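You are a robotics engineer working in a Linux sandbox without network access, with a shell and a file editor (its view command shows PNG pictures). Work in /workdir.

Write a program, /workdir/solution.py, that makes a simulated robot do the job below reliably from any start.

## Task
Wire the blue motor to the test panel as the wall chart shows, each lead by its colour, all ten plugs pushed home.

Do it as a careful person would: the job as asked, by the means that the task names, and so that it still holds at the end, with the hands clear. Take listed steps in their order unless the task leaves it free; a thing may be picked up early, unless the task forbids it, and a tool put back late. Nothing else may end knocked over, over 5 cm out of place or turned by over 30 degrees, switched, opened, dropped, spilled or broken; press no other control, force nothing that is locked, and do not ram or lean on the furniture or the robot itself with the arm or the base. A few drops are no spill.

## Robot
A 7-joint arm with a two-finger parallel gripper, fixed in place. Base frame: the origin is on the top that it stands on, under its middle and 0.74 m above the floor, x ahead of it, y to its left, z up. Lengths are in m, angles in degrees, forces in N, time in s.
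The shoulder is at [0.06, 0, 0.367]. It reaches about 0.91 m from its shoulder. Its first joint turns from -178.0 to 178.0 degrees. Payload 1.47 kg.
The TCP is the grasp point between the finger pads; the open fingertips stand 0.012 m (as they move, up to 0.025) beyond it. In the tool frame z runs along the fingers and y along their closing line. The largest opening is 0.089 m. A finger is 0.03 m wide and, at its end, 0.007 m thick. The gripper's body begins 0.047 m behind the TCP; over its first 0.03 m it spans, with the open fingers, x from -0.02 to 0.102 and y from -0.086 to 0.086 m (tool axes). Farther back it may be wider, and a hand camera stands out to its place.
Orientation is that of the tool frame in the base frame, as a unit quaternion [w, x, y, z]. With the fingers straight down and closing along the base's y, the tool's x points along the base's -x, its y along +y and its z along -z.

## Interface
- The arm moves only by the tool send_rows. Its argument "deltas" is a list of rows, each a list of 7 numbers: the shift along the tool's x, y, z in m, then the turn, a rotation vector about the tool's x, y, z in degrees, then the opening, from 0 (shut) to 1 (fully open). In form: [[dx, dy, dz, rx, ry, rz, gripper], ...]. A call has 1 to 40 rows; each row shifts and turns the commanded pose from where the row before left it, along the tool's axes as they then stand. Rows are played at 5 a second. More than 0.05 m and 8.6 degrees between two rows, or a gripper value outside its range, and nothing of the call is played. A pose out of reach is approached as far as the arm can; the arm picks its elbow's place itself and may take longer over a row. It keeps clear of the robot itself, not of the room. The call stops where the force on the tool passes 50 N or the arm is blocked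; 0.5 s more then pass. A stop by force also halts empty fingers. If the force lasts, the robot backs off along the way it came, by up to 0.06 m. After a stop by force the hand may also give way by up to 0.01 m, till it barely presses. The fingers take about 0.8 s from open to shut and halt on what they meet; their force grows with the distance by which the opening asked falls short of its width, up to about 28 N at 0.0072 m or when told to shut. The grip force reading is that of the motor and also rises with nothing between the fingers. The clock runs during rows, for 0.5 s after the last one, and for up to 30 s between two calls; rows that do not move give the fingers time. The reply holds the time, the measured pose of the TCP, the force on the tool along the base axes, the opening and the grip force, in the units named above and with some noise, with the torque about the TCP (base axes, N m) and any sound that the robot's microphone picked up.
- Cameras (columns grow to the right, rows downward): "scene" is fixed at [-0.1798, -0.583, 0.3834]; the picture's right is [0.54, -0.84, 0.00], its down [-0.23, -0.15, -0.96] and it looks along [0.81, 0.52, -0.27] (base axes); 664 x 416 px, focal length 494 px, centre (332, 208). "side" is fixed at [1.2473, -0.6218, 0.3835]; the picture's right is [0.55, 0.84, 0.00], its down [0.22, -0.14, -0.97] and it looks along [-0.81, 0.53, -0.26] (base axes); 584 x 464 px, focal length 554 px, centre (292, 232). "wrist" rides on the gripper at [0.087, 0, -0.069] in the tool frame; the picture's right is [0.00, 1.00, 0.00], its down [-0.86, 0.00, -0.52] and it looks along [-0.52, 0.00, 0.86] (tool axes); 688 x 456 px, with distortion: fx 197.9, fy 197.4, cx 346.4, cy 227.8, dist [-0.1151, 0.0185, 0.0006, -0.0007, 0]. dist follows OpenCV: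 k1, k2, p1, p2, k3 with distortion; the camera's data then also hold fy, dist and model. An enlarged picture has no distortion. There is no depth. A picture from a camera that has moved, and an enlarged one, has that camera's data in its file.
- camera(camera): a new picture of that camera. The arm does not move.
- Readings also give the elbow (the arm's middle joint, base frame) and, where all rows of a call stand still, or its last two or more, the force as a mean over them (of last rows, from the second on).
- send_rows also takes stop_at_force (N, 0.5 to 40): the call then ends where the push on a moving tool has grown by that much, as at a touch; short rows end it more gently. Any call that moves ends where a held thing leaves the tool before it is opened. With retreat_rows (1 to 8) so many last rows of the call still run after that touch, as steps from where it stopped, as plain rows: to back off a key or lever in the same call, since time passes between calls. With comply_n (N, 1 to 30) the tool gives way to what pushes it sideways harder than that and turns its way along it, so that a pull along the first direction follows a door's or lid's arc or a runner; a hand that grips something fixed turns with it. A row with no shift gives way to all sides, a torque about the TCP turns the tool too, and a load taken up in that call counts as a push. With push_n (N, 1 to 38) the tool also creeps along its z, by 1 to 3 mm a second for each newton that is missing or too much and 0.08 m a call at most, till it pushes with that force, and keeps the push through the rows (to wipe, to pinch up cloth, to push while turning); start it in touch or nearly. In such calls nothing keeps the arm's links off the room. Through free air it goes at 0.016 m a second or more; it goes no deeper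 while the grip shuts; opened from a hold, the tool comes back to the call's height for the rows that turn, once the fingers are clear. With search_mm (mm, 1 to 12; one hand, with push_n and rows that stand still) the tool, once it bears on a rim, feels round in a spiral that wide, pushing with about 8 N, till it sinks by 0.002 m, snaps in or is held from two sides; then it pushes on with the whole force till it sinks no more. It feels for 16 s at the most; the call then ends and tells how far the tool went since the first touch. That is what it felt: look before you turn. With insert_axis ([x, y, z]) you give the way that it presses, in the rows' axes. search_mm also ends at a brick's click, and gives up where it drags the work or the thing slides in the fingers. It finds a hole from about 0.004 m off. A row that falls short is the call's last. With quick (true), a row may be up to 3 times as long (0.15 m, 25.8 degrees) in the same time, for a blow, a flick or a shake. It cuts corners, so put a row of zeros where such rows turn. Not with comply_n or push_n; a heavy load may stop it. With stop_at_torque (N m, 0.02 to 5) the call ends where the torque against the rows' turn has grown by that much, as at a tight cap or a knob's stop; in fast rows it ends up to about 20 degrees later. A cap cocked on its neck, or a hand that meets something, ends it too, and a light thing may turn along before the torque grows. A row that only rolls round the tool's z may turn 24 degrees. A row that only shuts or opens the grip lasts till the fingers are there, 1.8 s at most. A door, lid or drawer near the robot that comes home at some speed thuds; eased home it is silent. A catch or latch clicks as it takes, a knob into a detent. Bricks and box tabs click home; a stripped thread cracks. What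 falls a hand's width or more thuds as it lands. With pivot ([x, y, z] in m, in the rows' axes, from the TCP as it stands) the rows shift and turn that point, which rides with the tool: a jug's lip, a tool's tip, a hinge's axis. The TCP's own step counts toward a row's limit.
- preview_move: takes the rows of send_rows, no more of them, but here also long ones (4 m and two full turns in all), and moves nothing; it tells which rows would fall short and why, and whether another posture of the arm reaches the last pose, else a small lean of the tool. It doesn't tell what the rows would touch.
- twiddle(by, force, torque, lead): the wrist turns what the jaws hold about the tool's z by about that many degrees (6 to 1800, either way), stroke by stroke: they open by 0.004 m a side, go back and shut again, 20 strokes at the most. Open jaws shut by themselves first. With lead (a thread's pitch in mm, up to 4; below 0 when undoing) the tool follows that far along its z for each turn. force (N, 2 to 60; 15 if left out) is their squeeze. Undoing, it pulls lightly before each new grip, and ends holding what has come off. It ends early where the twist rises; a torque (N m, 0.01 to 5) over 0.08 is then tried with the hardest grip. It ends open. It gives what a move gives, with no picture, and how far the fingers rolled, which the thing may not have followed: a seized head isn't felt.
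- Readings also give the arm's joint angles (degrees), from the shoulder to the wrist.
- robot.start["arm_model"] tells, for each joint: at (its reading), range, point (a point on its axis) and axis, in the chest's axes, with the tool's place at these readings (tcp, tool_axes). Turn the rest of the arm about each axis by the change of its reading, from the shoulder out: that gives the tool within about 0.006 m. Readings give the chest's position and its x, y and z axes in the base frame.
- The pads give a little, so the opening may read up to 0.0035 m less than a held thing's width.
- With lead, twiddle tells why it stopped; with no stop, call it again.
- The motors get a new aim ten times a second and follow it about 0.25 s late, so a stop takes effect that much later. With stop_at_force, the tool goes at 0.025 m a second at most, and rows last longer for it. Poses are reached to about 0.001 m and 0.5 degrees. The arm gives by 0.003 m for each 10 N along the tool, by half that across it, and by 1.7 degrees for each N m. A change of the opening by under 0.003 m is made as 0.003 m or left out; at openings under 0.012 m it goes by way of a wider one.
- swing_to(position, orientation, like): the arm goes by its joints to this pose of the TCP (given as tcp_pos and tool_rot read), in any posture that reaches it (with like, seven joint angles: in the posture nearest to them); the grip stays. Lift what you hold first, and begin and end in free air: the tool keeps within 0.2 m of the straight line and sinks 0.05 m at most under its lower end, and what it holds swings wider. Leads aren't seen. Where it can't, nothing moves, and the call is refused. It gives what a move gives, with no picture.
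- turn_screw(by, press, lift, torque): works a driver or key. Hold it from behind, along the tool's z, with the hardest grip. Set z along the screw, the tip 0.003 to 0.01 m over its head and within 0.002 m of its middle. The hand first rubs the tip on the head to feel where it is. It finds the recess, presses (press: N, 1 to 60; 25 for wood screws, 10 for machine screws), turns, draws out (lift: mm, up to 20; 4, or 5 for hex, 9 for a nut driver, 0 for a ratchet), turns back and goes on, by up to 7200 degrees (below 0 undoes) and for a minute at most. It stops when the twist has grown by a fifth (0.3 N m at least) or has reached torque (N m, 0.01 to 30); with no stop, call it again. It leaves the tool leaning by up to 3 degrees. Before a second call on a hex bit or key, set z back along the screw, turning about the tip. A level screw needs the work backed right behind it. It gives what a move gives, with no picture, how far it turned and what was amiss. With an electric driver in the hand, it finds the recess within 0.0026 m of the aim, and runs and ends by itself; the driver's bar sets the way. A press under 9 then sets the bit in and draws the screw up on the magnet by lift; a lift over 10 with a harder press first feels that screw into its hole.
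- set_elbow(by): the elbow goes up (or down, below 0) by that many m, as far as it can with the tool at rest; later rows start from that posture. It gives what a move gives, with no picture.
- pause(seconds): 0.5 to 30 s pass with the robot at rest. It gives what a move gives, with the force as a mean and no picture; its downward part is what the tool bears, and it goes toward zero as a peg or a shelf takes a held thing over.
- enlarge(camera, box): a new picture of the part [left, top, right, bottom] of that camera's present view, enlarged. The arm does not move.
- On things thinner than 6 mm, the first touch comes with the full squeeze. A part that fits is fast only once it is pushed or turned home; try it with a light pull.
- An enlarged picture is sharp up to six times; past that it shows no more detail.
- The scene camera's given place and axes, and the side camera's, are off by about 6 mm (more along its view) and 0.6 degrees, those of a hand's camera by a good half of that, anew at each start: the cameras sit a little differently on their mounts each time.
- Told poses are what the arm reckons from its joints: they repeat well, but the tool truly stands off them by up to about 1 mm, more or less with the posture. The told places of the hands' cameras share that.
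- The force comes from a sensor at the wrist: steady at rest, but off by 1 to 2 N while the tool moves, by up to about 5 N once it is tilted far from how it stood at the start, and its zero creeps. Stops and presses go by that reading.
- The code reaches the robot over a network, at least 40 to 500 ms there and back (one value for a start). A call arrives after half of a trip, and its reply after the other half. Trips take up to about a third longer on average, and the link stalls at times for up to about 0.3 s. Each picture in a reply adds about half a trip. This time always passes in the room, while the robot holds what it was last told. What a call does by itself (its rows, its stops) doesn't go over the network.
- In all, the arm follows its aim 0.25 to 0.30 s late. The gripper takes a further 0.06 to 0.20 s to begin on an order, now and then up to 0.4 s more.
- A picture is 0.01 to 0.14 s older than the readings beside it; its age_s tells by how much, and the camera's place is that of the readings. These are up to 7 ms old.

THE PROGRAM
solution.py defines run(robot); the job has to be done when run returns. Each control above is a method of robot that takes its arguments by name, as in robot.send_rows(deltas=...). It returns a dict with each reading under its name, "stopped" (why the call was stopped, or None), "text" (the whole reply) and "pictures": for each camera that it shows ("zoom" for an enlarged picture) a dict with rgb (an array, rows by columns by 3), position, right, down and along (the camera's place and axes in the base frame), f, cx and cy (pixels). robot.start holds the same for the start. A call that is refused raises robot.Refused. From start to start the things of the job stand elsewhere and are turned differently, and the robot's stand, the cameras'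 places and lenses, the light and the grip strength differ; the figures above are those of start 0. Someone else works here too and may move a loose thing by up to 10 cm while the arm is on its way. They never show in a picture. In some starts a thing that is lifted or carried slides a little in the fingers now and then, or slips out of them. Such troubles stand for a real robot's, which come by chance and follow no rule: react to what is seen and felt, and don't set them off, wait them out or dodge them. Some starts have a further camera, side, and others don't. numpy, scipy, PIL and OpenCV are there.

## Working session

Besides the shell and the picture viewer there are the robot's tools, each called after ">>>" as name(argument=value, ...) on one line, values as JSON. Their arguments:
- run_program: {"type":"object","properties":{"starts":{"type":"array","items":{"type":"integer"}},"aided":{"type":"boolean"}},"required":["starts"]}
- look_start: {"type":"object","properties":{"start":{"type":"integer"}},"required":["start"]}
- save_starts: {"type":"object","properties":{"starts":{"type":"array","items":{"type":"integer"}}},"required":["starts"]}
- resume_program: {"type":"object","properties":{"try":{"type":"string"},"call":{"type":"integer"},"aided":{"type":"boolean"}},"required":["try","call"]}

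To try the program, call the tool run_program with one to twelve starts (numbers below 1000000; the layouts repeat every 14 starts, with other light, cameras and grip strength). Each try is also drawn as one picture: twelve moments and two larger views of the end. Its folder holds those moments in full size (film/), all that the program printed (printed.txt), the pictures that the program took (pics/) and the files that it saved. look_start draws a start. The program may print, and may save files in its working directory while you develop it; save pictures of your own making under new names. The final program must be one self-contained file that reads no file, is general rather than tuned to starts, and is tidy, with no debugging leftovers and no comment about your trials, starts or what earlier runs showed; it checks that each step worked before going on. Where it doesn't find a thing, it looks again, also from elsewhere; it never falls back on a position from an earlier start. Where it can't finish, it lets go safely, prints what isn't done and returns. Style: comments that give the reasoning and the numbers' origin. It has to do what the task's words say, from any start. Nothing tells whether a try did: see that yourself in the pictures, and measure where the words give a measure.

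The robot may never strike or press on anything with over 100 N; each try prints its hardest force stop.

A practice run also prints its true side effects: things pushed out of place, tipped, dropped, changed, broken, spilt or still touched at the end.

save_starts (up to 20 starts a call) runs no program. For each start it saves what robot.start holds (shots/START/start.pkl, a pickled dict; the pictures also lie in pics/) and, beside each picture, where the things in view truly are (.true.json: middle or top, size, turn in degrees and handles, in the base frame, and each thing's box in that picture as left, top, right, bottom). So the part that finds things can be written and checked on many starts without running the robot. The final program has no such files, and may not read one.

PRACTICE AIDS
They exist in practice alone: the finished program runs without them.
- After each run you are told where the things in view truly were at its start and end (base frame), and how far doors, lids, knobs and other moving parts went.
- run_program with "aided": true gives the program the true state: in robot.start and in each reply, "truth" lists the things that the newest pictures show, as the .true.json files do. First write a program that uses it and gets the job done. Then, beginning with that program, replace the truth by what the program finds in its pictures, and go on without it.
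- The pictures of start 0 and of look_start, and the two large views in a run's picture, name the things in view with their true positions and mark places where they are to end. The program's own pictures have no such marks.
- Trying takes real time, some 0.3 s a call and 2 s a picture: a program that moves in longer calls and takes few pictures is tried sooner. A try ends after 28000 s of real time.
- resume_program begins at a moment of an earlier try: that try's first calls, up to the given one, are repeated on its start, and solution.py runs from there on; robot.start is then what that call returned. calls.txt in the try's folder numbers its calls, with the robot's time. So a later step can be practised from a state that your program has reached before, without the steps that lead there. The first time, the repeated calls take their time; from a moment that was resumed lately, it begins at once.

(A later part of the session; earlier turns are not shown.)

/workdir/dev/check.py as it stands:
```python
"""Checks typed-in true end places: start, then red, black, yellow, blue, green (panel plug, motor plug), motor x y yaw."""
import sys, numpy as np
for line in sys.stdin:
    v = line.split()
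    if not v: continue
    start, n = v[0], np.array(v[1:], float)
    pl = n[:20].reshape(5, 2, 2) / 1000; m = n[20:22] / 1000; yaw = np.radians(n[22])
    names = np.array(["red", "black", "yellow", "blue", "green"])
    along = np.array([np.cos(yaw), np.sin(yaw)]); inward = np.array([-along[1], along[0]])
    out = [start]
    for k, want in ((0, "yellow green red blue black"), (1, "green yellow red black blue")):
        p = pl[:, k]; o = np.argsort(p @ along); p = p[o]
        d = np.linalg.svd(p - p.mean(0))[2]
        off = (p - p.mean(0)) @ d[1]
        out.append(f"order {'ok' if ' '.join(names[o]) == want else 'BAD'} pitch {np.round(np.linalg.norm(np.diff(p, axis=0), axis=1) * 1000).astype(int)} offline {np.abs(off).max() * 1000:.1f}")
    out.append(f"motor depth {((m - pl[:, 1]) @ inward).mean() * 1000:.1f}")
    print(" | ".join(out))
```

>>> run_program(starts=[6100,6101,6102,6103,6104,6105,6106,6107,6108,6109,6110,6111])

```text
start 6100: the program ran to its end; ended at 707 s after 427 calls; force stops 0; side effects: none; picture: runs/042_start6100/film.png
truly, at the start (base frame, m): red test lead middle [0.453, 0.177, 0.003]; red plug middle [0.686, 0.178, 0.006], turned 42.0 degrees; red plug middle [0.22, 0.177, 0.006], turned 60.0 degrees; black test lead middle [0.632, 0.091, 0.003]; black plug middle [0.856, 0.031, 0.006], turned 72.0 degrees; black plug middle [0.409, 0.153, 0.006], turned -105.0 degrees; yellow test lead middle [0.452, 0.131, 0.003]; yellow plug middle [0.685, 0.124, 0.006], turned 19.0 degrees; yellow plug middle [0.219, 0.14, 0.006], turned 27.0 degrees; blue test lead middle [0.63, 0.098, 0.004]; blue plug middle [0.86, 0.133, 0.006], turned 86.0 degrees; blue plug middle [0.4, 0.083, 0.006], turned -90.0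 degrees; green test lead middle [0.431, -0.027, 0.003]; green plug middle [0.661, 0.009, 0.006], turned 42.0 degrees; green plug middle [0.201, -0.065, 0.006], turned 79.0 degrees; rewound blue motor middle [0.428, -0.129, 0.07], turned 168.0 degrees
truly, at the end (base frame, m): red test lead middle [0.575, 0.054, 0.034]; red plug middle [0.714, -0.065, 0.062], turned 53.0 degrees; red plug middle [0.448, -0.032, 0.062], turned 173.0 degrees; black test lead middle [0.544, 0.056, 0.029]; black plug middle [0.647, -0.076, 0.062], turned -31.0 degrees; black plug middle [0.415, -0.025, 0.062], turned 20.0 degrees; yellow test lead middle [0.626, 0.05, 0.033]; yellow plug middle [0.781, -0.053, 0.062], turned -170.0 degrees; yellow plug middle [0.481, -0.039, 0.062], turned 159.0 degrees; blue test lead middle [0.54, 0.052, 0.031]; blue plug middle [0.681, -0.071, 0.062], turned -82.0 degrees; blue plug middle [0.382, -0.017, 0.062], turned 113.0 degrees; green test lead middle [0.609, 0.048, 0.029]; green plug middle [0.748, -0.059, 0.062], turned -151.0 degrees; green plug middle [0.514, -0.047, 0.062], turned 167.0 degrees; rewound blue motor middle [0.428, -0.129, 0.07], turned 168.0 degrees
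All ten plugs are home.

start 6101: the program ran to its end; ended at 1009 s after 566 calls; force stops 0; side effects: none; picture: runs/042_start6101/film.png
truly, at the start (base frame, m): red test lead middle [0.625, -0.24, 0.003]; red plug middle [0.392, -0.247, 0.006], turned -137.0 degrees; red plug middle [0.858, -0.232, 0.006], turned -118.0 degrees; black test lead middle [0.437, -0.196, 0.003]; black plug middle [0.204, -0.189, 0.006], turned -118.0 degrees; black plug middle [0.67, -0.203, 0.006], turned -130.0 degrees; yellow test lead middle [0.658, -0.097, 0.003]; yellow plug middle [0.441, -0.039, 0.006], turned -101.0 degrees; yellow plug middle [0.871, -0.156, 0.006], turned -92.0 degrees; blue test lead middle [0.479, -0.151, 0.003]; blue plug middle [0.246, -0.153, 0.006], turned 170.0 degrees; blue plug middle [0.712, -0.151, 0.006], turned -112.0 degrees; green test lead middle [0.562, -0.099, 0.004]; green plug middle [0.332, -0.066, 0.006], turned -172.0 degrees; green plug middle [0.793, -0.122, 0.006], turned -82.0 degrees; grey test panel middle [0.408, 0.102, 0.07], turned 0.0 degrees
truly, at the end (base frame, m): red test lead middle [0.529, -0.124, 0.037]; red plug middle [0.409, 0.015, 0.062], turned 20.0 degrees; red plug middle [0.669, -0.058, 0.062], turned 114.0 degrees; black test lead middle [0.579, -0.129, 0.036]; black plug middle [0.477, 0.015, 0.062], turned 7.0 degrees; black plug middle [0.703, -0.057, 0.062], turned -160.0 degrees; yellow test lead middle [0.481, -0.114, 0.033]; yellow plug middle [0.341, 0.014, 0.062], turned 9.0 degrees; yellow plug middle [0.635, -0.058, 0.062], turned 0.0 degrees; blue test lead middle [0.581, -0.116, 0.041]; blue plug middle [0.443, 0.015, 0.062], turned 10.0 degrees; blue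 plug middle [0.737, -0.057, 0.062], turned -122.0 degrees; green test lead middle [0.494, -0.123, 0.028]; green plug middle [0.375, 0.014, 0.062], turned 1.0 degrees; green plug middle [0.601, -0.058, 0.062], turned -179.0 degrees; rewound blue motor middle [0.668, 0.042, 0.07], turned 0.0 degrees
All ten plugs are home.

start 6102: the program ran to its end; ended at 645 s after 377 calls; force stops 0; side effects: none; picture: runs/042_start6102/film.png
truly, at the start (base frame, m): red test lead middle [0.499, 0.269, 0.003]; red plug middle [0.342, 0.096, 0.006], turned -91.0 degrees; red plug middle [0.655, 0.442, 0.006], turned -72.0 degrees; black test lead middle [0.414, 0.298, 0.004]; black plug middle [0.243, 0.14, 0.006], turned -85.0 degrees; black plug middle [0.567, 0.472, 0.007], turned 59.0 degrees; yellow test lead middle [0.512, 0.391, 0.003]; yellow plug middle [0.329, 0.246, 0.006], turned -79.0 degrees; yellow plug middle [0.694, 0.536, 0.006], turned -150.0 degrees; blue test lead middle [0.333, 0.383, 0.003]; blue plug middle [0.186, 0.202, 0.006], turned -131.0 degrees; blue plug middle [0.48, 0.564, 0.006], turned -70.0 degrees; green test lead middle [0.37, 0.508, 0.003]; green plug middle [0.217, 0.332, 0.006], turned -98.0 degrees; green plug middle [0.523, 0.684, 0.006], turned -61.0 degrees; grey test panel middle [0.13, 0.461, 0.07], turned 51.0 degrees
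truly, at the end (base frame, m): red test lead middle [0.371, 0.399, 0.036]; red plug middle [0.197, 0.406, 0.062], turned 138.0 degrees; red plug middle [0.397, 0.552, 0.062], turned -79.0 degrees; black test lead middle [0.407, 0.434, 0.035]; black plug middle [0.24, 0.459, 0.062], turned 102.0 degrees; black plug middle [0.422, 0.576, 0.062], turned -114.0 degrees; yellow test lead middle [0.336, 0.37, 0.036]; yellow plug middle [0.155, 0.353, 0.062], turned 98.0 degrees; yellow plug middle [0.373, 0.528, 0.062], turned -9.0 degrees; blue test lead middle [0.378, 0.442, 0.03]; blue plug middle [0.219, 0.432, 0.062], turned -126.0 degrees; blue plug middle [0.446, 0.6, 0.062], turned -135.0 degrees; green test lead middle [0.348, 0.387, 0.026]; green plug middle [0.176, 0.379, 0.062], turned 139.0 degrees; green plug middle [0.349, 0.504, 0.062], turned 45.0 degrees; rewound blue motor middle [0.327, 0.622, 0.07], turned 45.0 degrees
All ten plugs are home.

start 6103: the program ran to its end; ended at 1035 s after 569 calls; force stops 0; side effects: none; picture: runs/042_start6103/film.png
truly, at the start (base frame, m): red test lead middle [0.46, 0.181, 0.003]; red plug middle [0.292, 0.019, 0.006], turned -95.0 degrees; red plug middle [0.628, 0.342, 0.006], turned -76.0 degrees; black test lead middle [0.422, 0.207, 0.003]; black plug middle [0.258, 0.041, 0.006], turned -71.0 degrees; black plug middle [0.587, 0.372, 0.006], turned -83.0 degrees; yellow test lead middle [0.461, 0.299, 0.003]; yellow plug middle [0.31, 0.121, 0.006], turned -68.0 degrees; yellow plug middle [0.612, 0.476, 0.006], turned -102.0 degrees; blue test lead middle [0.359, 0.253, 0.003]; blue plug middle [0.201, 0.082, 0.006], turned -134.0 degrees; blue plug middle [0.517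, 0.425, 0.006], turned -73.0 degrees; green test lead middle [0.412, 0.346, 0.003]; green plug middle [0.254, 0.174, 0.006], turned -100.0 degrees; green plug middle [0.568, 0.518, 0.006], turned -63.0 degrees
truly, at the end (base frame, m): red test lead middle [0.434, 0.278, 0.035]; red plug middle [0.269, 0.268, 0.062], turned 51.0 degrees; red plug middle [0.455, 0.444, 0.062], turned 48.0 degrees; black test lead middle [0.464, 0.308, 0.032]; black plug middle [0.318, 0.315, 0.062], turned 77.0 degrees; black plug middle [0.478, 0.469, 0.062], turned 47.0 degrees; yellow test lead middle [0.398, 0.254, 0.037]; yellow plug middle [0.22, 0.221, 0.062], turned 44.0 degrees; yellow plug middle [0.432, 0.419, 0.062], turned 47.0 degrees; blue test lead middle [0.452, 0.319, 0.038]; blue plug middle [0.294, 0.291, 0.062], turned 44.0 degrees; blue plug middle [0.501, 0.494, 0.062], turned 33.0 degrees; green test lead middle [0.414, 0.265, 0.028]; green plug middle [0.245, 0.244, 0.062], turned 57.0 degrees; green plug middle [0.41, 0.394, 0.062], turned 47.0 degrees; rewound blue motor middle [0.381, 0.51, 0.07], turned 48.0 degrees
All ten plugs are home.

start 6104: the program ran to its end; ended at 692 s after 411 calls; force stops 0; side effects: none; picture: runs/042_start6104/film.png
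truly, at the start (base frame, m): red test lead middle [0.574, -0.255, 0.003]; red plug middle [0.343, -0.266, 0.006], turned -88.0 degrees; red plug middle [0.805, -0.252, 0.006], turned -99.0 degrees; black test lead middle [0.504, -0.243, 0.005]; black plug middle [0.273, -0.239, 0.006], turned 90.0 degrees; black plug middle [0.733, -0.269, 0.006], turned -91.0 degrees; yellow test lead middle [0.584, -0.173, 0.003]; yellow plug middle [0.352, -0.157, 0.006], turned -105.0 degrees; yellow plug middle [0.814, -0.177, 0.006], turned -150.0 degrees; blue test lead middle [0.473, -0.173, 0.004]; blue plug middle [0.244, -0.191, 0.006], turned 92.0 degrees; blue plug middle [0.699, -0.13, 0.006], turned -79.0 degrees; green test lead middle [0.618, -0.063, 0.003]; green plug middle [0.386, -0.038, 0.006], turned -153.0 degrees; green plug middle [0.85, -0.087, 0.006], turned -116.0 degrees; grey test panel middle [0.35, 0.065, 0.07], turned -2.0 degrees
truly, at the end (base frame, m): red test lead middle [0.446, -0.131, 0.037]; red plug middle [0.347, -0.022, 0.062], turned 42.0 degrees; red plug middle [0.587, -0.02, 0.062], turned 80.0 degrees; black test lead middle [0.492, -0.142, 0.031]; black plug middle [0.415, -0.024, 0.062], turned -2.0 degrees; black plug middle [0.617, -0.036, 0.062], turned -28.0 degrees; yellow test lead middle [0.414, -0.116, 0.039]; yellow plug middle [0.279, -0.02, 0.062], turned -1.0 degrees; yellow plug middle [0.557, -0.004, 0.062], turned -43.0 degrees; blue test lead middle [0.495, -0.141, 0.03]; blue plug middle [0.381, -0.023, 0.062], turned 8.0 degrees; blue plug middle [0.647, -0.051, 0.062], turned -179.0 degrees; green test lead middle [0.425, -0.115, 0.034]; green plug middle [0.313, -0.021, 0.062], turned -1.0 degrees;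 green plug middle [0.527, 0.011, 0.062], turned 152.0 degrees; rewound blue motor middle [0.632, 0.068, 0.07], turned -27.0 degrees
All ten plugs are home.

start 6105: the program ran to its end; ended at 748 s after 402 calls; force stops 0; side effects: none; picture: runs/042_start6105/film.png
truly, at the start (base frame, m): red test lead middle [0.42, 0.154, 0.003]; red plug middle [0.647, 0.19, 0.006], turned -101.0 degrees; red plug middle [0.193, 0.115, 0.006], turned 98.0 degrees; black test lead middle [0.562, 0.147, 0.004]; black plug middle [0.793, 0.153, 0.006], turned 76.0 degrees; black plug middle [0.33, 0.157, 0.007], turned -166.0 degrees; yellow test lead middle [0.515, 0.111, 0.003]; yellow plug middle [0.746, 0.119, 0.006], turned 61.0 degrees; yellow plug middle [0.3, 0.045, 0.006], turned 104.0 degrees; blue test lead middle [0.652, 0.064, 0.003]; blue plug middle [0.885, 0.053, 0.006], turned -4.0 degrees; blue plug middle [0.42, 0.075, 0.006], turned 57.0 degrees; green test lead middle [0.425, 0.009, 0.003]; green plug middle [0.655, 0.047, 0.006], turned 42.0 degrees; green plug middle [0.195, -0.03, 0.006], turned 79.0 degrees; rewound blue motor middle [0.44, -0.118, 0.07], turned 178.0 degrees
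truly, at the end (base frame, m): red test lead middle [0.552, 0.082, 0.035]; red plug middle [0.706, -0.02, 0.062], turned 169.0 degrees; red plug middle [0.443, -0.019, 0.062], turned -176.0 degrees; black test lead middle [0.523, 0.08, 0.033]; black plug middle [0.641, -0.042, 0.062], turned -152.0 degrees; black plug middle [0.409, -0.018, 0.062], turned 178.0 degrees; yellow test lead middle [0.604, 0.087, 0.034]; yellow plug middle [0.77, 0.002, 0.062], turned -161.0 degrees; yellow plug middle [0.477, -0.02, 0.062], turned 151.0 degrees; blue test lead middle [0.524, 0.072, 0.03]; blue plug middle [0.674, -0.031, 0.062], turned -161.0 degrees; blue plug middle [0.375, -0.017, 0.062], turned 178.0 degrees; green test lead middle [0.583, 0.078, 0.031]; green plug middle [0.738, -0.009, 0.062], turned -116.0 degrees; green plug middle [0.51, -0.022, 0.062], turned 13.0 degrees; rewound blue motor middle [0.44, -0.118, 0.07], turned 178.0 degrees
All ten plugs are home.

start 6106: the program ran to its end; ended at 800 s after 465 calls; force stops 0; side effects: none; picture: runs/042_start6106/film.png
truly, at the start (base frame, m): red test lead middle [0.334, -0.502, 0.003]; red plug middle [0.16, -0.347, 0.006], turned -180.0 degrees; red plug middle [0.508, -0.656, 0.006], turned -161.0 degrees; black test lead middle [0.259, -0.389, 0.003]; black plug middle [0.093, -0.226, 0.006], turned -161.0 degrees; black plug middle [0.424, -0.553, 0.006], turned -173.0 degrees; yellow test lead middle [0.372, -0.368, 0.004]; yellow plug middle [0.163, -0.266, 0.006], turned 62.0 degrees; yellow plug middle [0.554, -0.507, 0.006], turned -140.0 degrees; blue test lead middle [0.3, -0.288, 0.003]; blue plug middle [0.109, -0.155, 0.006], turned 143.0 degrees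; blue plug middle [0.491, -0.421, 0.006], turned -156.0 degrees; green test lead middle [0.39, -0.399, 0.003]; green plug middle [0.218, -0.245, 0.006], turned -131.0 degrees; green plug middle [0.564, -0.552, 0.006], turned -133.0 degrees; grey test panel middle [0.32, -0.156, 0.07], turned -37.0 degrees
truly, at the end (base frame, m): red test lead middle [0.316, -0.383, 0.037]; red plug middle [0.267, -0.225, 0.062], turned 30.0 degrees; red plug middle [0.493, -0.379, 0.062], turned -16.0 degrees; black test lead middle [0.352, -0.417, 0.031]; black plug middle [0.321, -0.266, 0.062], turned 59.0 degrees; black plug middle [0.519, -0.401, 0.062], turned 155.0 degrees; yellow test lead middle [0.285, -0.344, 0.036]; yellow plug middle [0.213, -0.184, 0.062], turned 21.0 degrees; yellow plug middle [0.468, -0.356, 0.062], turned -69.0 degrees; blue test lead middle [0.363, -0.404, 0.036]; blue plug middle [0.294, -0.246, 0.062], turned 143.0 degrees; blue plug middle [0.544, -0.424, 0.062], turned 101.0 degrees; green test lead middle [0.275, -0.356, 0.031]; green plug middle [0.24, -0.204, 0.062], turned 39.0 degrees; green plug middle [0.443, -0.334, 0.062], turned -76.0 degrees; rewound blue motor middle [0.559, -0.304, 0.07], turned -42.0 degrees
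All ten plugs are home.

start 6107: the program ran to its end; ended at 952 s after 488 calls; force stops 0; side effects: none; picture: runs/042_start6107/film.png
truly, at the start (base frame, m): red test lead middle [0.644, -0.147, 0.003]; red plug middle [0.411, -0.136, 0.006], turned -141.0 degrees; red plug middle [0.876, -0.157, 0.006], turned -122.0 degrees; black test lead middle [0.503, -0.103, 0.003]; black plug middle [0.273, -0.095, 0.006], turned -86.0 degrees; black plug middle [0.735, -0.125, 0.006], turned 76.0 degrees; yellow test lead middle [0.592, -0.051, 0.004]; yellow plug middle [0.362, -0.072, 0.006], turned -90.0 degrees; yellow plug middle [0.824, -0.041, 0.006], turned -164.0 degrees; blue test lead middle [0.51, -0.068, 0.004]; blue plug middle [0.291, -0.14, 0.006], turned 93.0 degrees; blue plug middle [0.74, -0.033, 0.006], turned -78.0 degrees; green test lead middle [0.642, 0.012, 0.003]; green plug middle [0.411, -0.014, 0.006], turned -141.0 degrees; green plug middle [0.874, 0.039, 0.006], turned -104.0 degrees; grey test panel middle [0.402, 0.119, 0.07], turned 8.0 degrees
truly, at the end (base frame, m): red test lead middle [0.553, -0.073, 0.032]; red plug middle [0.414, 0.033, 0.062], turned 122.0 degrees; red plug middle [0.681, 0.027, 0.062], turned 129.0 degrees; black test lead middle [0.598, -0.07, 0.028]; black plug middle [0.482, 0.042, 0.062], turned 19.0 degrees; black plug middle [0.715, 0.032, 0.062], turned -114.0 degrees; yellow test lead middle [0.515, -0.057, 0.03]; yellow plug middle [0.347, 0.023, 0.062], turned 9.0 degrees; yellow plug middle [0.647, 0.023, 0.062], turned -20.0 degrees; blue test lead middle [0.589, -0.044, 0.031]; blue plug middle [0.448, 0.037, 0.062], turned 10.0 degrees; blue plug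 middle [0.748, 0.036, 0.062], turned -173.0 degrees; green test lead middle [0.529, -0.069, 0.032]; green plug middle [0.381, 0.028, 0.062], turned 20.0 degrees; green plug middle [0.614, 0.019, 0.062], turned 7.0 degrees; rewound blue motor middle [0.668, 0.126, 0.07], turned 7.0 degrees
All ten plugs are home.

start 6108: the program ran to its end; ended at 859 s after 441 calls; force stops 0; side effects: none; picture: runs/042_start6108/film.png
truly, at the start (base frame, m): red test lead middle [0.501, 0.375, 0.003]; red plug middle [0.342, 0.205, 0.006], turned -92.0 degrees; red plug middle [0.66, 0.545, 0.006], turned -73.0 degrees; black test lead middle [0.283, 0.309, 0.004]; black plug middle [0.163, 0.116, 0.007], turned -45.0 degrees; black plug middle [0.384, 0.517, 0.006], turned 144.0 degrees; yellow test lead middle [0.46, 0.417, 0.003]; yellow plug middle [0.288, 0.26, 0.006], turned -77.0 degrees; yellow plug middle [0.632, 0.574, 0.006], turned -112.0 degrees; blue test lead middle [0.344, 0.366, 0.004]; blue plug middle [0.168, 0.215, 0.006], turned -77.0 degrees; blue plug middle [0.519, 0.518, 0.006], turned -53.0 degrees; green test lead middle [0.388, 0.464, 0.003]; green plug middle [0.218, 0.308, 0.006], turned -40.0 degrees; green plug middle [0.562, 0.618, 0.006], turned -48.0 degrees; grey test panel middle [0.147, 0.445, 0.07], turned 37.0 degrees
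truly, at the end (base frame, m): red test lead middle [0.35, 0.389, 0.035]; red plug middle [0.199, 0.376, 0.062], turned -154.0 degrees; red plug middle [0.373, 0.571, 0.062], turned 129.0 degrees; black test lead middle [0.37, 0.409, 0.03]; black plug middle [0.253, 0.416, 0.062], turned 46.0 degrees; black plug middle [0.402, 0.588, 0.062], turned 30.0 degrees; yellow test lead middle [0.31, 0.369, 0.039]; yellow plug middle [0.145, 0.335, 0.062], turned 58.0 degrees; yellow plug middle [0.344, 0.554, 0.062], turned -73.0 degrees; blue test lead middle [0.378, 0.419, 0.034]; blue plug middle [0.226, 0.396, 0.062], turned 51.0 degrees; blue plug middle [0.431, 0.605, 0.062], turned 30.0 degrees; green test lead middle [0.326, 0.377, 0.04]; green plug middle [0.172, 0.355, 0.062], turned 72.0 degrees; green plug middle [0.314, 0.536, 0.062], turned 30.0 degrees; rewound blue motor middle [0.322, 0.656, 0.07], turned 30.0 degrees
All ten plugs are home.

start 6109: the program ran to its end; ended at 917 s after 532 calls; force stops 0; side effects: none; picture: runs/042_start6109/film.png
truly, at the start (base frame, m): red test lead middle [0.5, 0.349, 0.003]; red plug middle [0.329, 0.191, 0.006], turned 165.0 degrees; red plug middle [0.672, 0.506, 0.006], turned -90.0 degrees; black test lead middle [0.394, 0.281, 0.003]; black plug middle [0.236, 0.11, 0.006], turned -70.0 degrees; black plug middle [0.553, 0.452, 0.006], turned -80.0 degrees; yellow test lead middle [0.475, 0.43, 0.003]; yellow plug middle [0.316, 0.259, 0.006], turned -71.0 degrees; yellow plug middle [0.634, 0.601, 0.006], turned -104.0 degrees; blue test lead middle [0.316, 0.331, 0.003]; blue plug middle [0.161, 0.158, 0.006], turned -134.0 degrees; blue plug middle [0.471, 0.505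, 0.006], turned -72.0 degrees; green test lead middle [0.343, 0.421, 0.003]; green plug middle [0.181, 0.253, 0.006], turned -101.0 degrees; green plug middle [0.505, 0.589, 0.006], turned -64.0 degrees; rewound blue motor middle [0.296, 0.572, 0.07], turned 44.0 degrees
truly, at the end (base frame, m): red test lead middle [0.348, 0.329, 0.042]; red plug middle [0.183, 0.309, 0.062], turned -153.0 degrees; red plug middle [0.366, 0.502, 0.062], turned 114.0 degrees; black test lead middle [0.387, 0.362, 0.036]; black plug middle [0.232, 0.356, 0.062], turned -179.0 degrees; black plug middle [0.39, 0.526, 0.062], turned 28.0 degrees; yellow test lead middle [0.309, 0.305, 0.044]; yellow plug middle [0.134, 0.262, 0.062], turned 44.0 degrees; yellow plug middle [0.342, 0.478, 0.062], turned 24.0 degrees; blue test lead middle [0.38, 0.373, 0.04]; blue plug middle [0.208, 0.332, 0.062], turned 45.0 degrees; blue plug middle [0.415, 0.55, 0.062], turned -43.0 degrees; green test lead middle [0.322, 0.303, 0.033]; green plug middle [0.158, 0.285, 0.062], turned 44.0 degrees; green plug middle [0.317, 0.455, 0.062], turned 38.0 degrees; rewound blue motor middle [0.296, 0.572, 0.07], turned 44.0 degrees
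All ten plugs are home.

start 6110: the program ran to its end; ended at 826 s after 461 calls; force stops 0; side effects: none; picture: runs/042_start6110/film.png
truly, at the start (base frame, m): red test lead middle [0.593, -0.264, 0.003]; red plug middle [0.36, -0.257, 0.006], turned -140.0 degrees; red plug middle [0.826, -0.27, 0.006], turned -121.0 degrees; black test lead middle [0.46, -0.217, 0.003]; black plug middle [0.227, -0.221, 0.006], turned -115.0 degrees; black plug middle [0.693, -0.212, 0.006], turned -127.0 degrees; yellow test lead middle [0.549, -0.168, 0.003]; yellow plug middle [0.317, -0.187, 0.006], turned -113.0 degrees; yellow plug middle [0.782, -0.15, 0.006], turned -147.0 degrees; blue test lead middle [0.459, -0.054, 0.003]; blue plug middle [0.226, -0.058, 0.006], turned 179.0 degrees; blue plug middle [0.692, -0.049, 0.006], turned -119.0 degrees; green test lead middle [0.644, -0.142, 0.003]; green plug middle [0.412, -0.154, 0.006], turned -144.0 degrees; green plug middle [0.877, -0.129, 0.006], turned -107.0 degrees; grey test panel middle [0.389, 0.03, 0.07], turned 3.0 degrees
truly, at the end (base frame, m): red test lead middle [0.522, -0.132, 0.035]; red plug middle [0.394, -0.057, 0.062], turned 59.0 degrees; red plug middle [0.633, 0.008, 0.062], turned 132.0 degrees; black test lead middle [0.565, -0.133, 0.03]; black plug middle [0.461, -0.053, 0.062], turned 17.0 degrees; black plug middle [0.668, 0.007, 0.062], turned -1.0 degrees; yellow test lead middle [0.478, -0.126, 0.036]; yellow plug middle [0.326, -0.061, 0.062], turned 4.0 degrees; yellow plug middle [0.6, 0.008, 0.062], turned -146.0 degrees; blue test lead middle [0.568, -0.118, 0.032]; blue plug middle [0.428, -0.055, 0.062], turned -165.0 degrees; blue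 plug middle [0.702, 0.007, 0.062], turned 179.0 degrees; green test lead middle [0.475, -0.137, 0.033]; green plug middle [0.36, -0.059, 0.062], turned 23.0 degrees; green plug middle [0.566, 0.009, 0.062], turned -1.0 degrees; rewound blue motor middle [0.634, 0.107, 0.07], turned -1.0 degrees
All ten plugs are home.

start 6111: the program ran to its end; ended at 883 s after 455 calls; force stops 0; side effects: none; picture: runs/042_start6111/film.png
truly, at the start (base frame, m): red test lead middle [0.286, -0.498, 0.003]; red plug middle [0.113, -0.343, 0.006], turned 180.0 degrees; red plug middle [0.46, -0.654, 0.006], turned -161.0 degrees; black test lead middle [0.22, -0.395, 0.003]; black plug middle [0.05, -0.236, 0.006], turned -160.0 degrees; black plug middle [0.39, -0.554, 0.006], turned -171.0 degrees; yellow test lead middle [0.363, -0.459, 0.003]; yellow plug middle [0.196, -0.297, 0.006], turned -162.0 degrees; yellow plug middle [0.531, -0.621, 0.006], turned 165.0 degrees; blue test lead middle [0.311, -0.325, 0.003]; blue plug middle [0.154, -0.152, 0.006], turned 130.0 degrees; blue plug middle [0.468, -0.497, 0.006], turned -168.0 degrees; green test lead middle [0.391, -0.377, 0.003]; green plug middle [0.246, -0.194, 0.006], turned 161.0 degrees; green plug middle [0.536, -0.559, 0.006], turned -162.0 degrees; grey test panel middle [0.384, -0.152, 0.07], turned -51.0 degrees
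truly, at the end (base frame, m): red test lead middle [0.315, -0.371, 0.034]; red plug middle [0.317, -0.207, 0.062], turned -56.0 degrees; red plug middle [0.477, -0.401, 0.062], turned -90.0 degrees; black test lead middle [0.332, -0.407, 0.03]; black plug middle [0.36, -0.26, 0.062], turned 78.0 degrees; black plug middle [0.491, -0.432, 0.062], turned -129.0 degrees; yellow test lead middle [0.293, -0.327, 0.035]; yellow plug middle [0.274, -0.155, 0.062], turned -50.0 degrees; yellow plug middle [0.463, -0.37, 0.062], turned -79.0 degrees; blue test lead middle [0.343, -0.372, 0.03]; blue plug middle [0.339, -0.234, 0.062], turned -51.0 degrees; blue plug middle [0.506, -0.462, 0.062], turned 115.0 degrees; green test lead middle [0.301, -0.339, 0.028]; green plug middle [0.295, -0.181, 0.062], turned 47.0 degrees; green plug middle [0.448, -0.339, 0.062], turned -65.0 degrees; rewound blue motor middle [0.566, -0.358, 0.07], turned -65.0 degrees
All ten plugs are home.
```

```bash
cd /workdir && python3 dev/check.py <<'EOF'
6100 714 -65 448 -32 647 -76 415 -25 781 -53 481 -39 681 -71 382 -17 748 -59 514 -47 428 -129 168
6101 409 15 669 -58 477 15 703 -57 341 14 635 -58 443 15 737 -57 375 14 601 -58 668 42 0
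6102 197 406 397 552 240 459 422 576 155 353 373 528 219 432 446 600 176 379 349 504 327 622 45
6103 269 268 455 444 318 315 478 469 220 221 432 419 294 291 501 494 245 244 410 394 381 510 48
6104 347 -22 587 -20 415 -24 617 -36 279 -20 557 -4 381 -23 647 -51 313 -21 527 11 632 68 -27
6105 706 -20 443 -19 641 -42 409 -18 770 2 477 -20 674 -31 375 -17 738 -9 510 -22 440 -118 178
6106 267 -225 493 -379 321 -266 519 -401 213 -184 468 -356 294 -246 544 -424 240 -204 443 -334 559 -304 -42
6107 414 33 681 27 482 42 715 32 347 23 647 23 448 37 748 36 381 28 614 19 668 126 7
6108 199 376 373 571 253 416 402 588 145 335 344 554 226 396 431 605 172 355 314 536 322 656 30
6109 183 309 366 502 232 356 390 526 134 262 342 478 208 332 415 550 158 285 317 455 296 572 44
6110 394 -57 633 8 461 -53 668 7 326 -61 600 8 428 -55 702 7 360 -59 566 9 634 107 -1
6111 317 -207 477 -401 360 -260 491 -432 274 -155 463 -370 339 -234 506 -462 295 -181 448 -339 566 -358 -65
EOF
cat dev/kinds.py | head -40; python3 dev/kinds.py 042
```

```text
6100 | order ok pitch [34 35 34 34] offline 0.4 | order ok pitch [34 34 34 34] offline 0.4 | motor depth 99.0
6101 | order ok pitch [34 34 34 34] offline 0.4 | order ok pitch [34 34 34 34] offline 0.4 | motor depth 99.6
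6102 | order ok pitch [33 34 34 34] offline 0.4 | order ok pitch [34 34 35 34] offline 0.3 | motor depth 99.3
6103 | order ok pitch [34 34 34 34] offline 0.4 | order ok pitch [33 34 34 34] offline 0.3 | motor depth 99.3
6104 | order ok pitch [34 34 34 34] offline 0.0 | order ok pitch [34 34 34 34] offline 0.4 | motor depth 98.8
6105 | order ok pitch [34 34 34 35] offline 0.1 | order ok pitch [33 34 34 34] offline 0.4 | motor depth 98.8
6106 | order ok pitch [34 34 34 34] offline 0.3 | order ok pitch [33 34 34 34] offline 0.4 | motor depth 99.5
6107 | order ok pitch [34 33 34 34] offline 0.5 | order ok pitch [33 34 34 33] offline 0.4 | motor depth 99.4
6108 | order ok pitch [34 34 34 34] offline 0.3 | order ok pitch [35 34 34 34] offline 0.1 | motor depth 99.2
6109 | order ok pitch [33 35 34 34] offline 0.5 | order ok pitch [34 34 34 35] offline 0.6 | motor depth 98.8
6110 | order ok pitch [34 34 34 33] offline 0.0 | order ok pitch [34 33 35 34] offline 0.3 | motor depth 99.2
6111 | order ok pitch [33 34 35 33] offline 0.3 | order ok pitch [34 34 34 34] offline 0.5 | motor depth 98.7
"""Sorts a clean run's pictures by the camera's place: S survey, d look before a drag, p before a pick, A aim, I inspect."""
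import sys, glob, json
def kinds(d):
    calls = {int(l.split()[0]): l.split()[3] for l in open(d + "/calls.txt")}
    enl = [n for n in calls if calls[n] == "enlarge"]
    files = sorted(glob.glob(d + "/pics/*_zoom.json"), key=lambda f: int(f.split("/")[-1].split("_")[0]))
    out = []
    for n, f in zip(enl, files):
        j = json.load(open(f)); z = j["position"][2]
        k = "A" if z < 0.157 else "p" if z < 0.171 else "d" if z < 0.19 else "I" if abs(z - 0.3) < 0.004 or abs(z - 0.33) < 0.004 else "S" if z > 0.39 and j["f"] < 330 else "."
        if k == "S" and calls[n - 1] == "enlarge": continue
        out.append((k, n, f[:-5] + ".png"))
    return out
if __name__ == "__main__":
    for d in sorted(sum((glob.glob(f"runs/{a}*") for a in sys.argv[1:]), [])):
        s = "".join(k for k, _, _ in kinds(d)).lstrip(".")
        print(f"{d[5:]:18} aims {s.count('A')} picks {s.count('p')} inspects {s.count('I')} ", s.replace("S", " "))
042_start6100      aims 10 picks 10 inspects 2   d pA d pA d pA pA pA pA pA pA pA pAII
042_start6101      aims 10 picks 12 inspects 2   d  pA d d d d d d d p p d d d pA pA pA pA pA pA pA pA pAII
042_start6102      aims 10 picks 10 inspects 2   pA  pA pA pA pA pA pA pA pA pAII
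042_start6103      aims 10 picks 10 inspects 2   d pA d d d d d pA pA d d d d d pA pA d pA pA pA pA pAII
042_start6104      aims 10 picks 10 inspects 2   d d d pA pA pA pA .pA pA pA pA pA pAII
042_start6105      aims 10 picks 10 inspects 2   pA d d pA pA pA pA pA pA pA pA pAII
042_start6106      aims 10 picks 11 inspects 2   d d d  d pA pA p pA pA pA pA pA pA pA pAII
042_start6107      aims 10 picks 10 inspects 2    pA  d d pA pA d pA pA pA pA pA pA pAII
042_start6108      aims 10 picks 9 inspects 2   d d d dA pA pA pA d pA pA d pA pA pA pAII
042_start6109      aims 10 picks 12 inspects 2   d pA d d pA pA p p d d d d pA pA pA pA d pA pA pAII
042_start6110      aims 10 picks 12 inspects 2     pA pA p p d pA d d pA pA pA pA pA pA pAII
042_start6111      aims 10 picks 10 inspects 2   d  d pA  d pA pA d pA pA pA pA pA pA pAII
```

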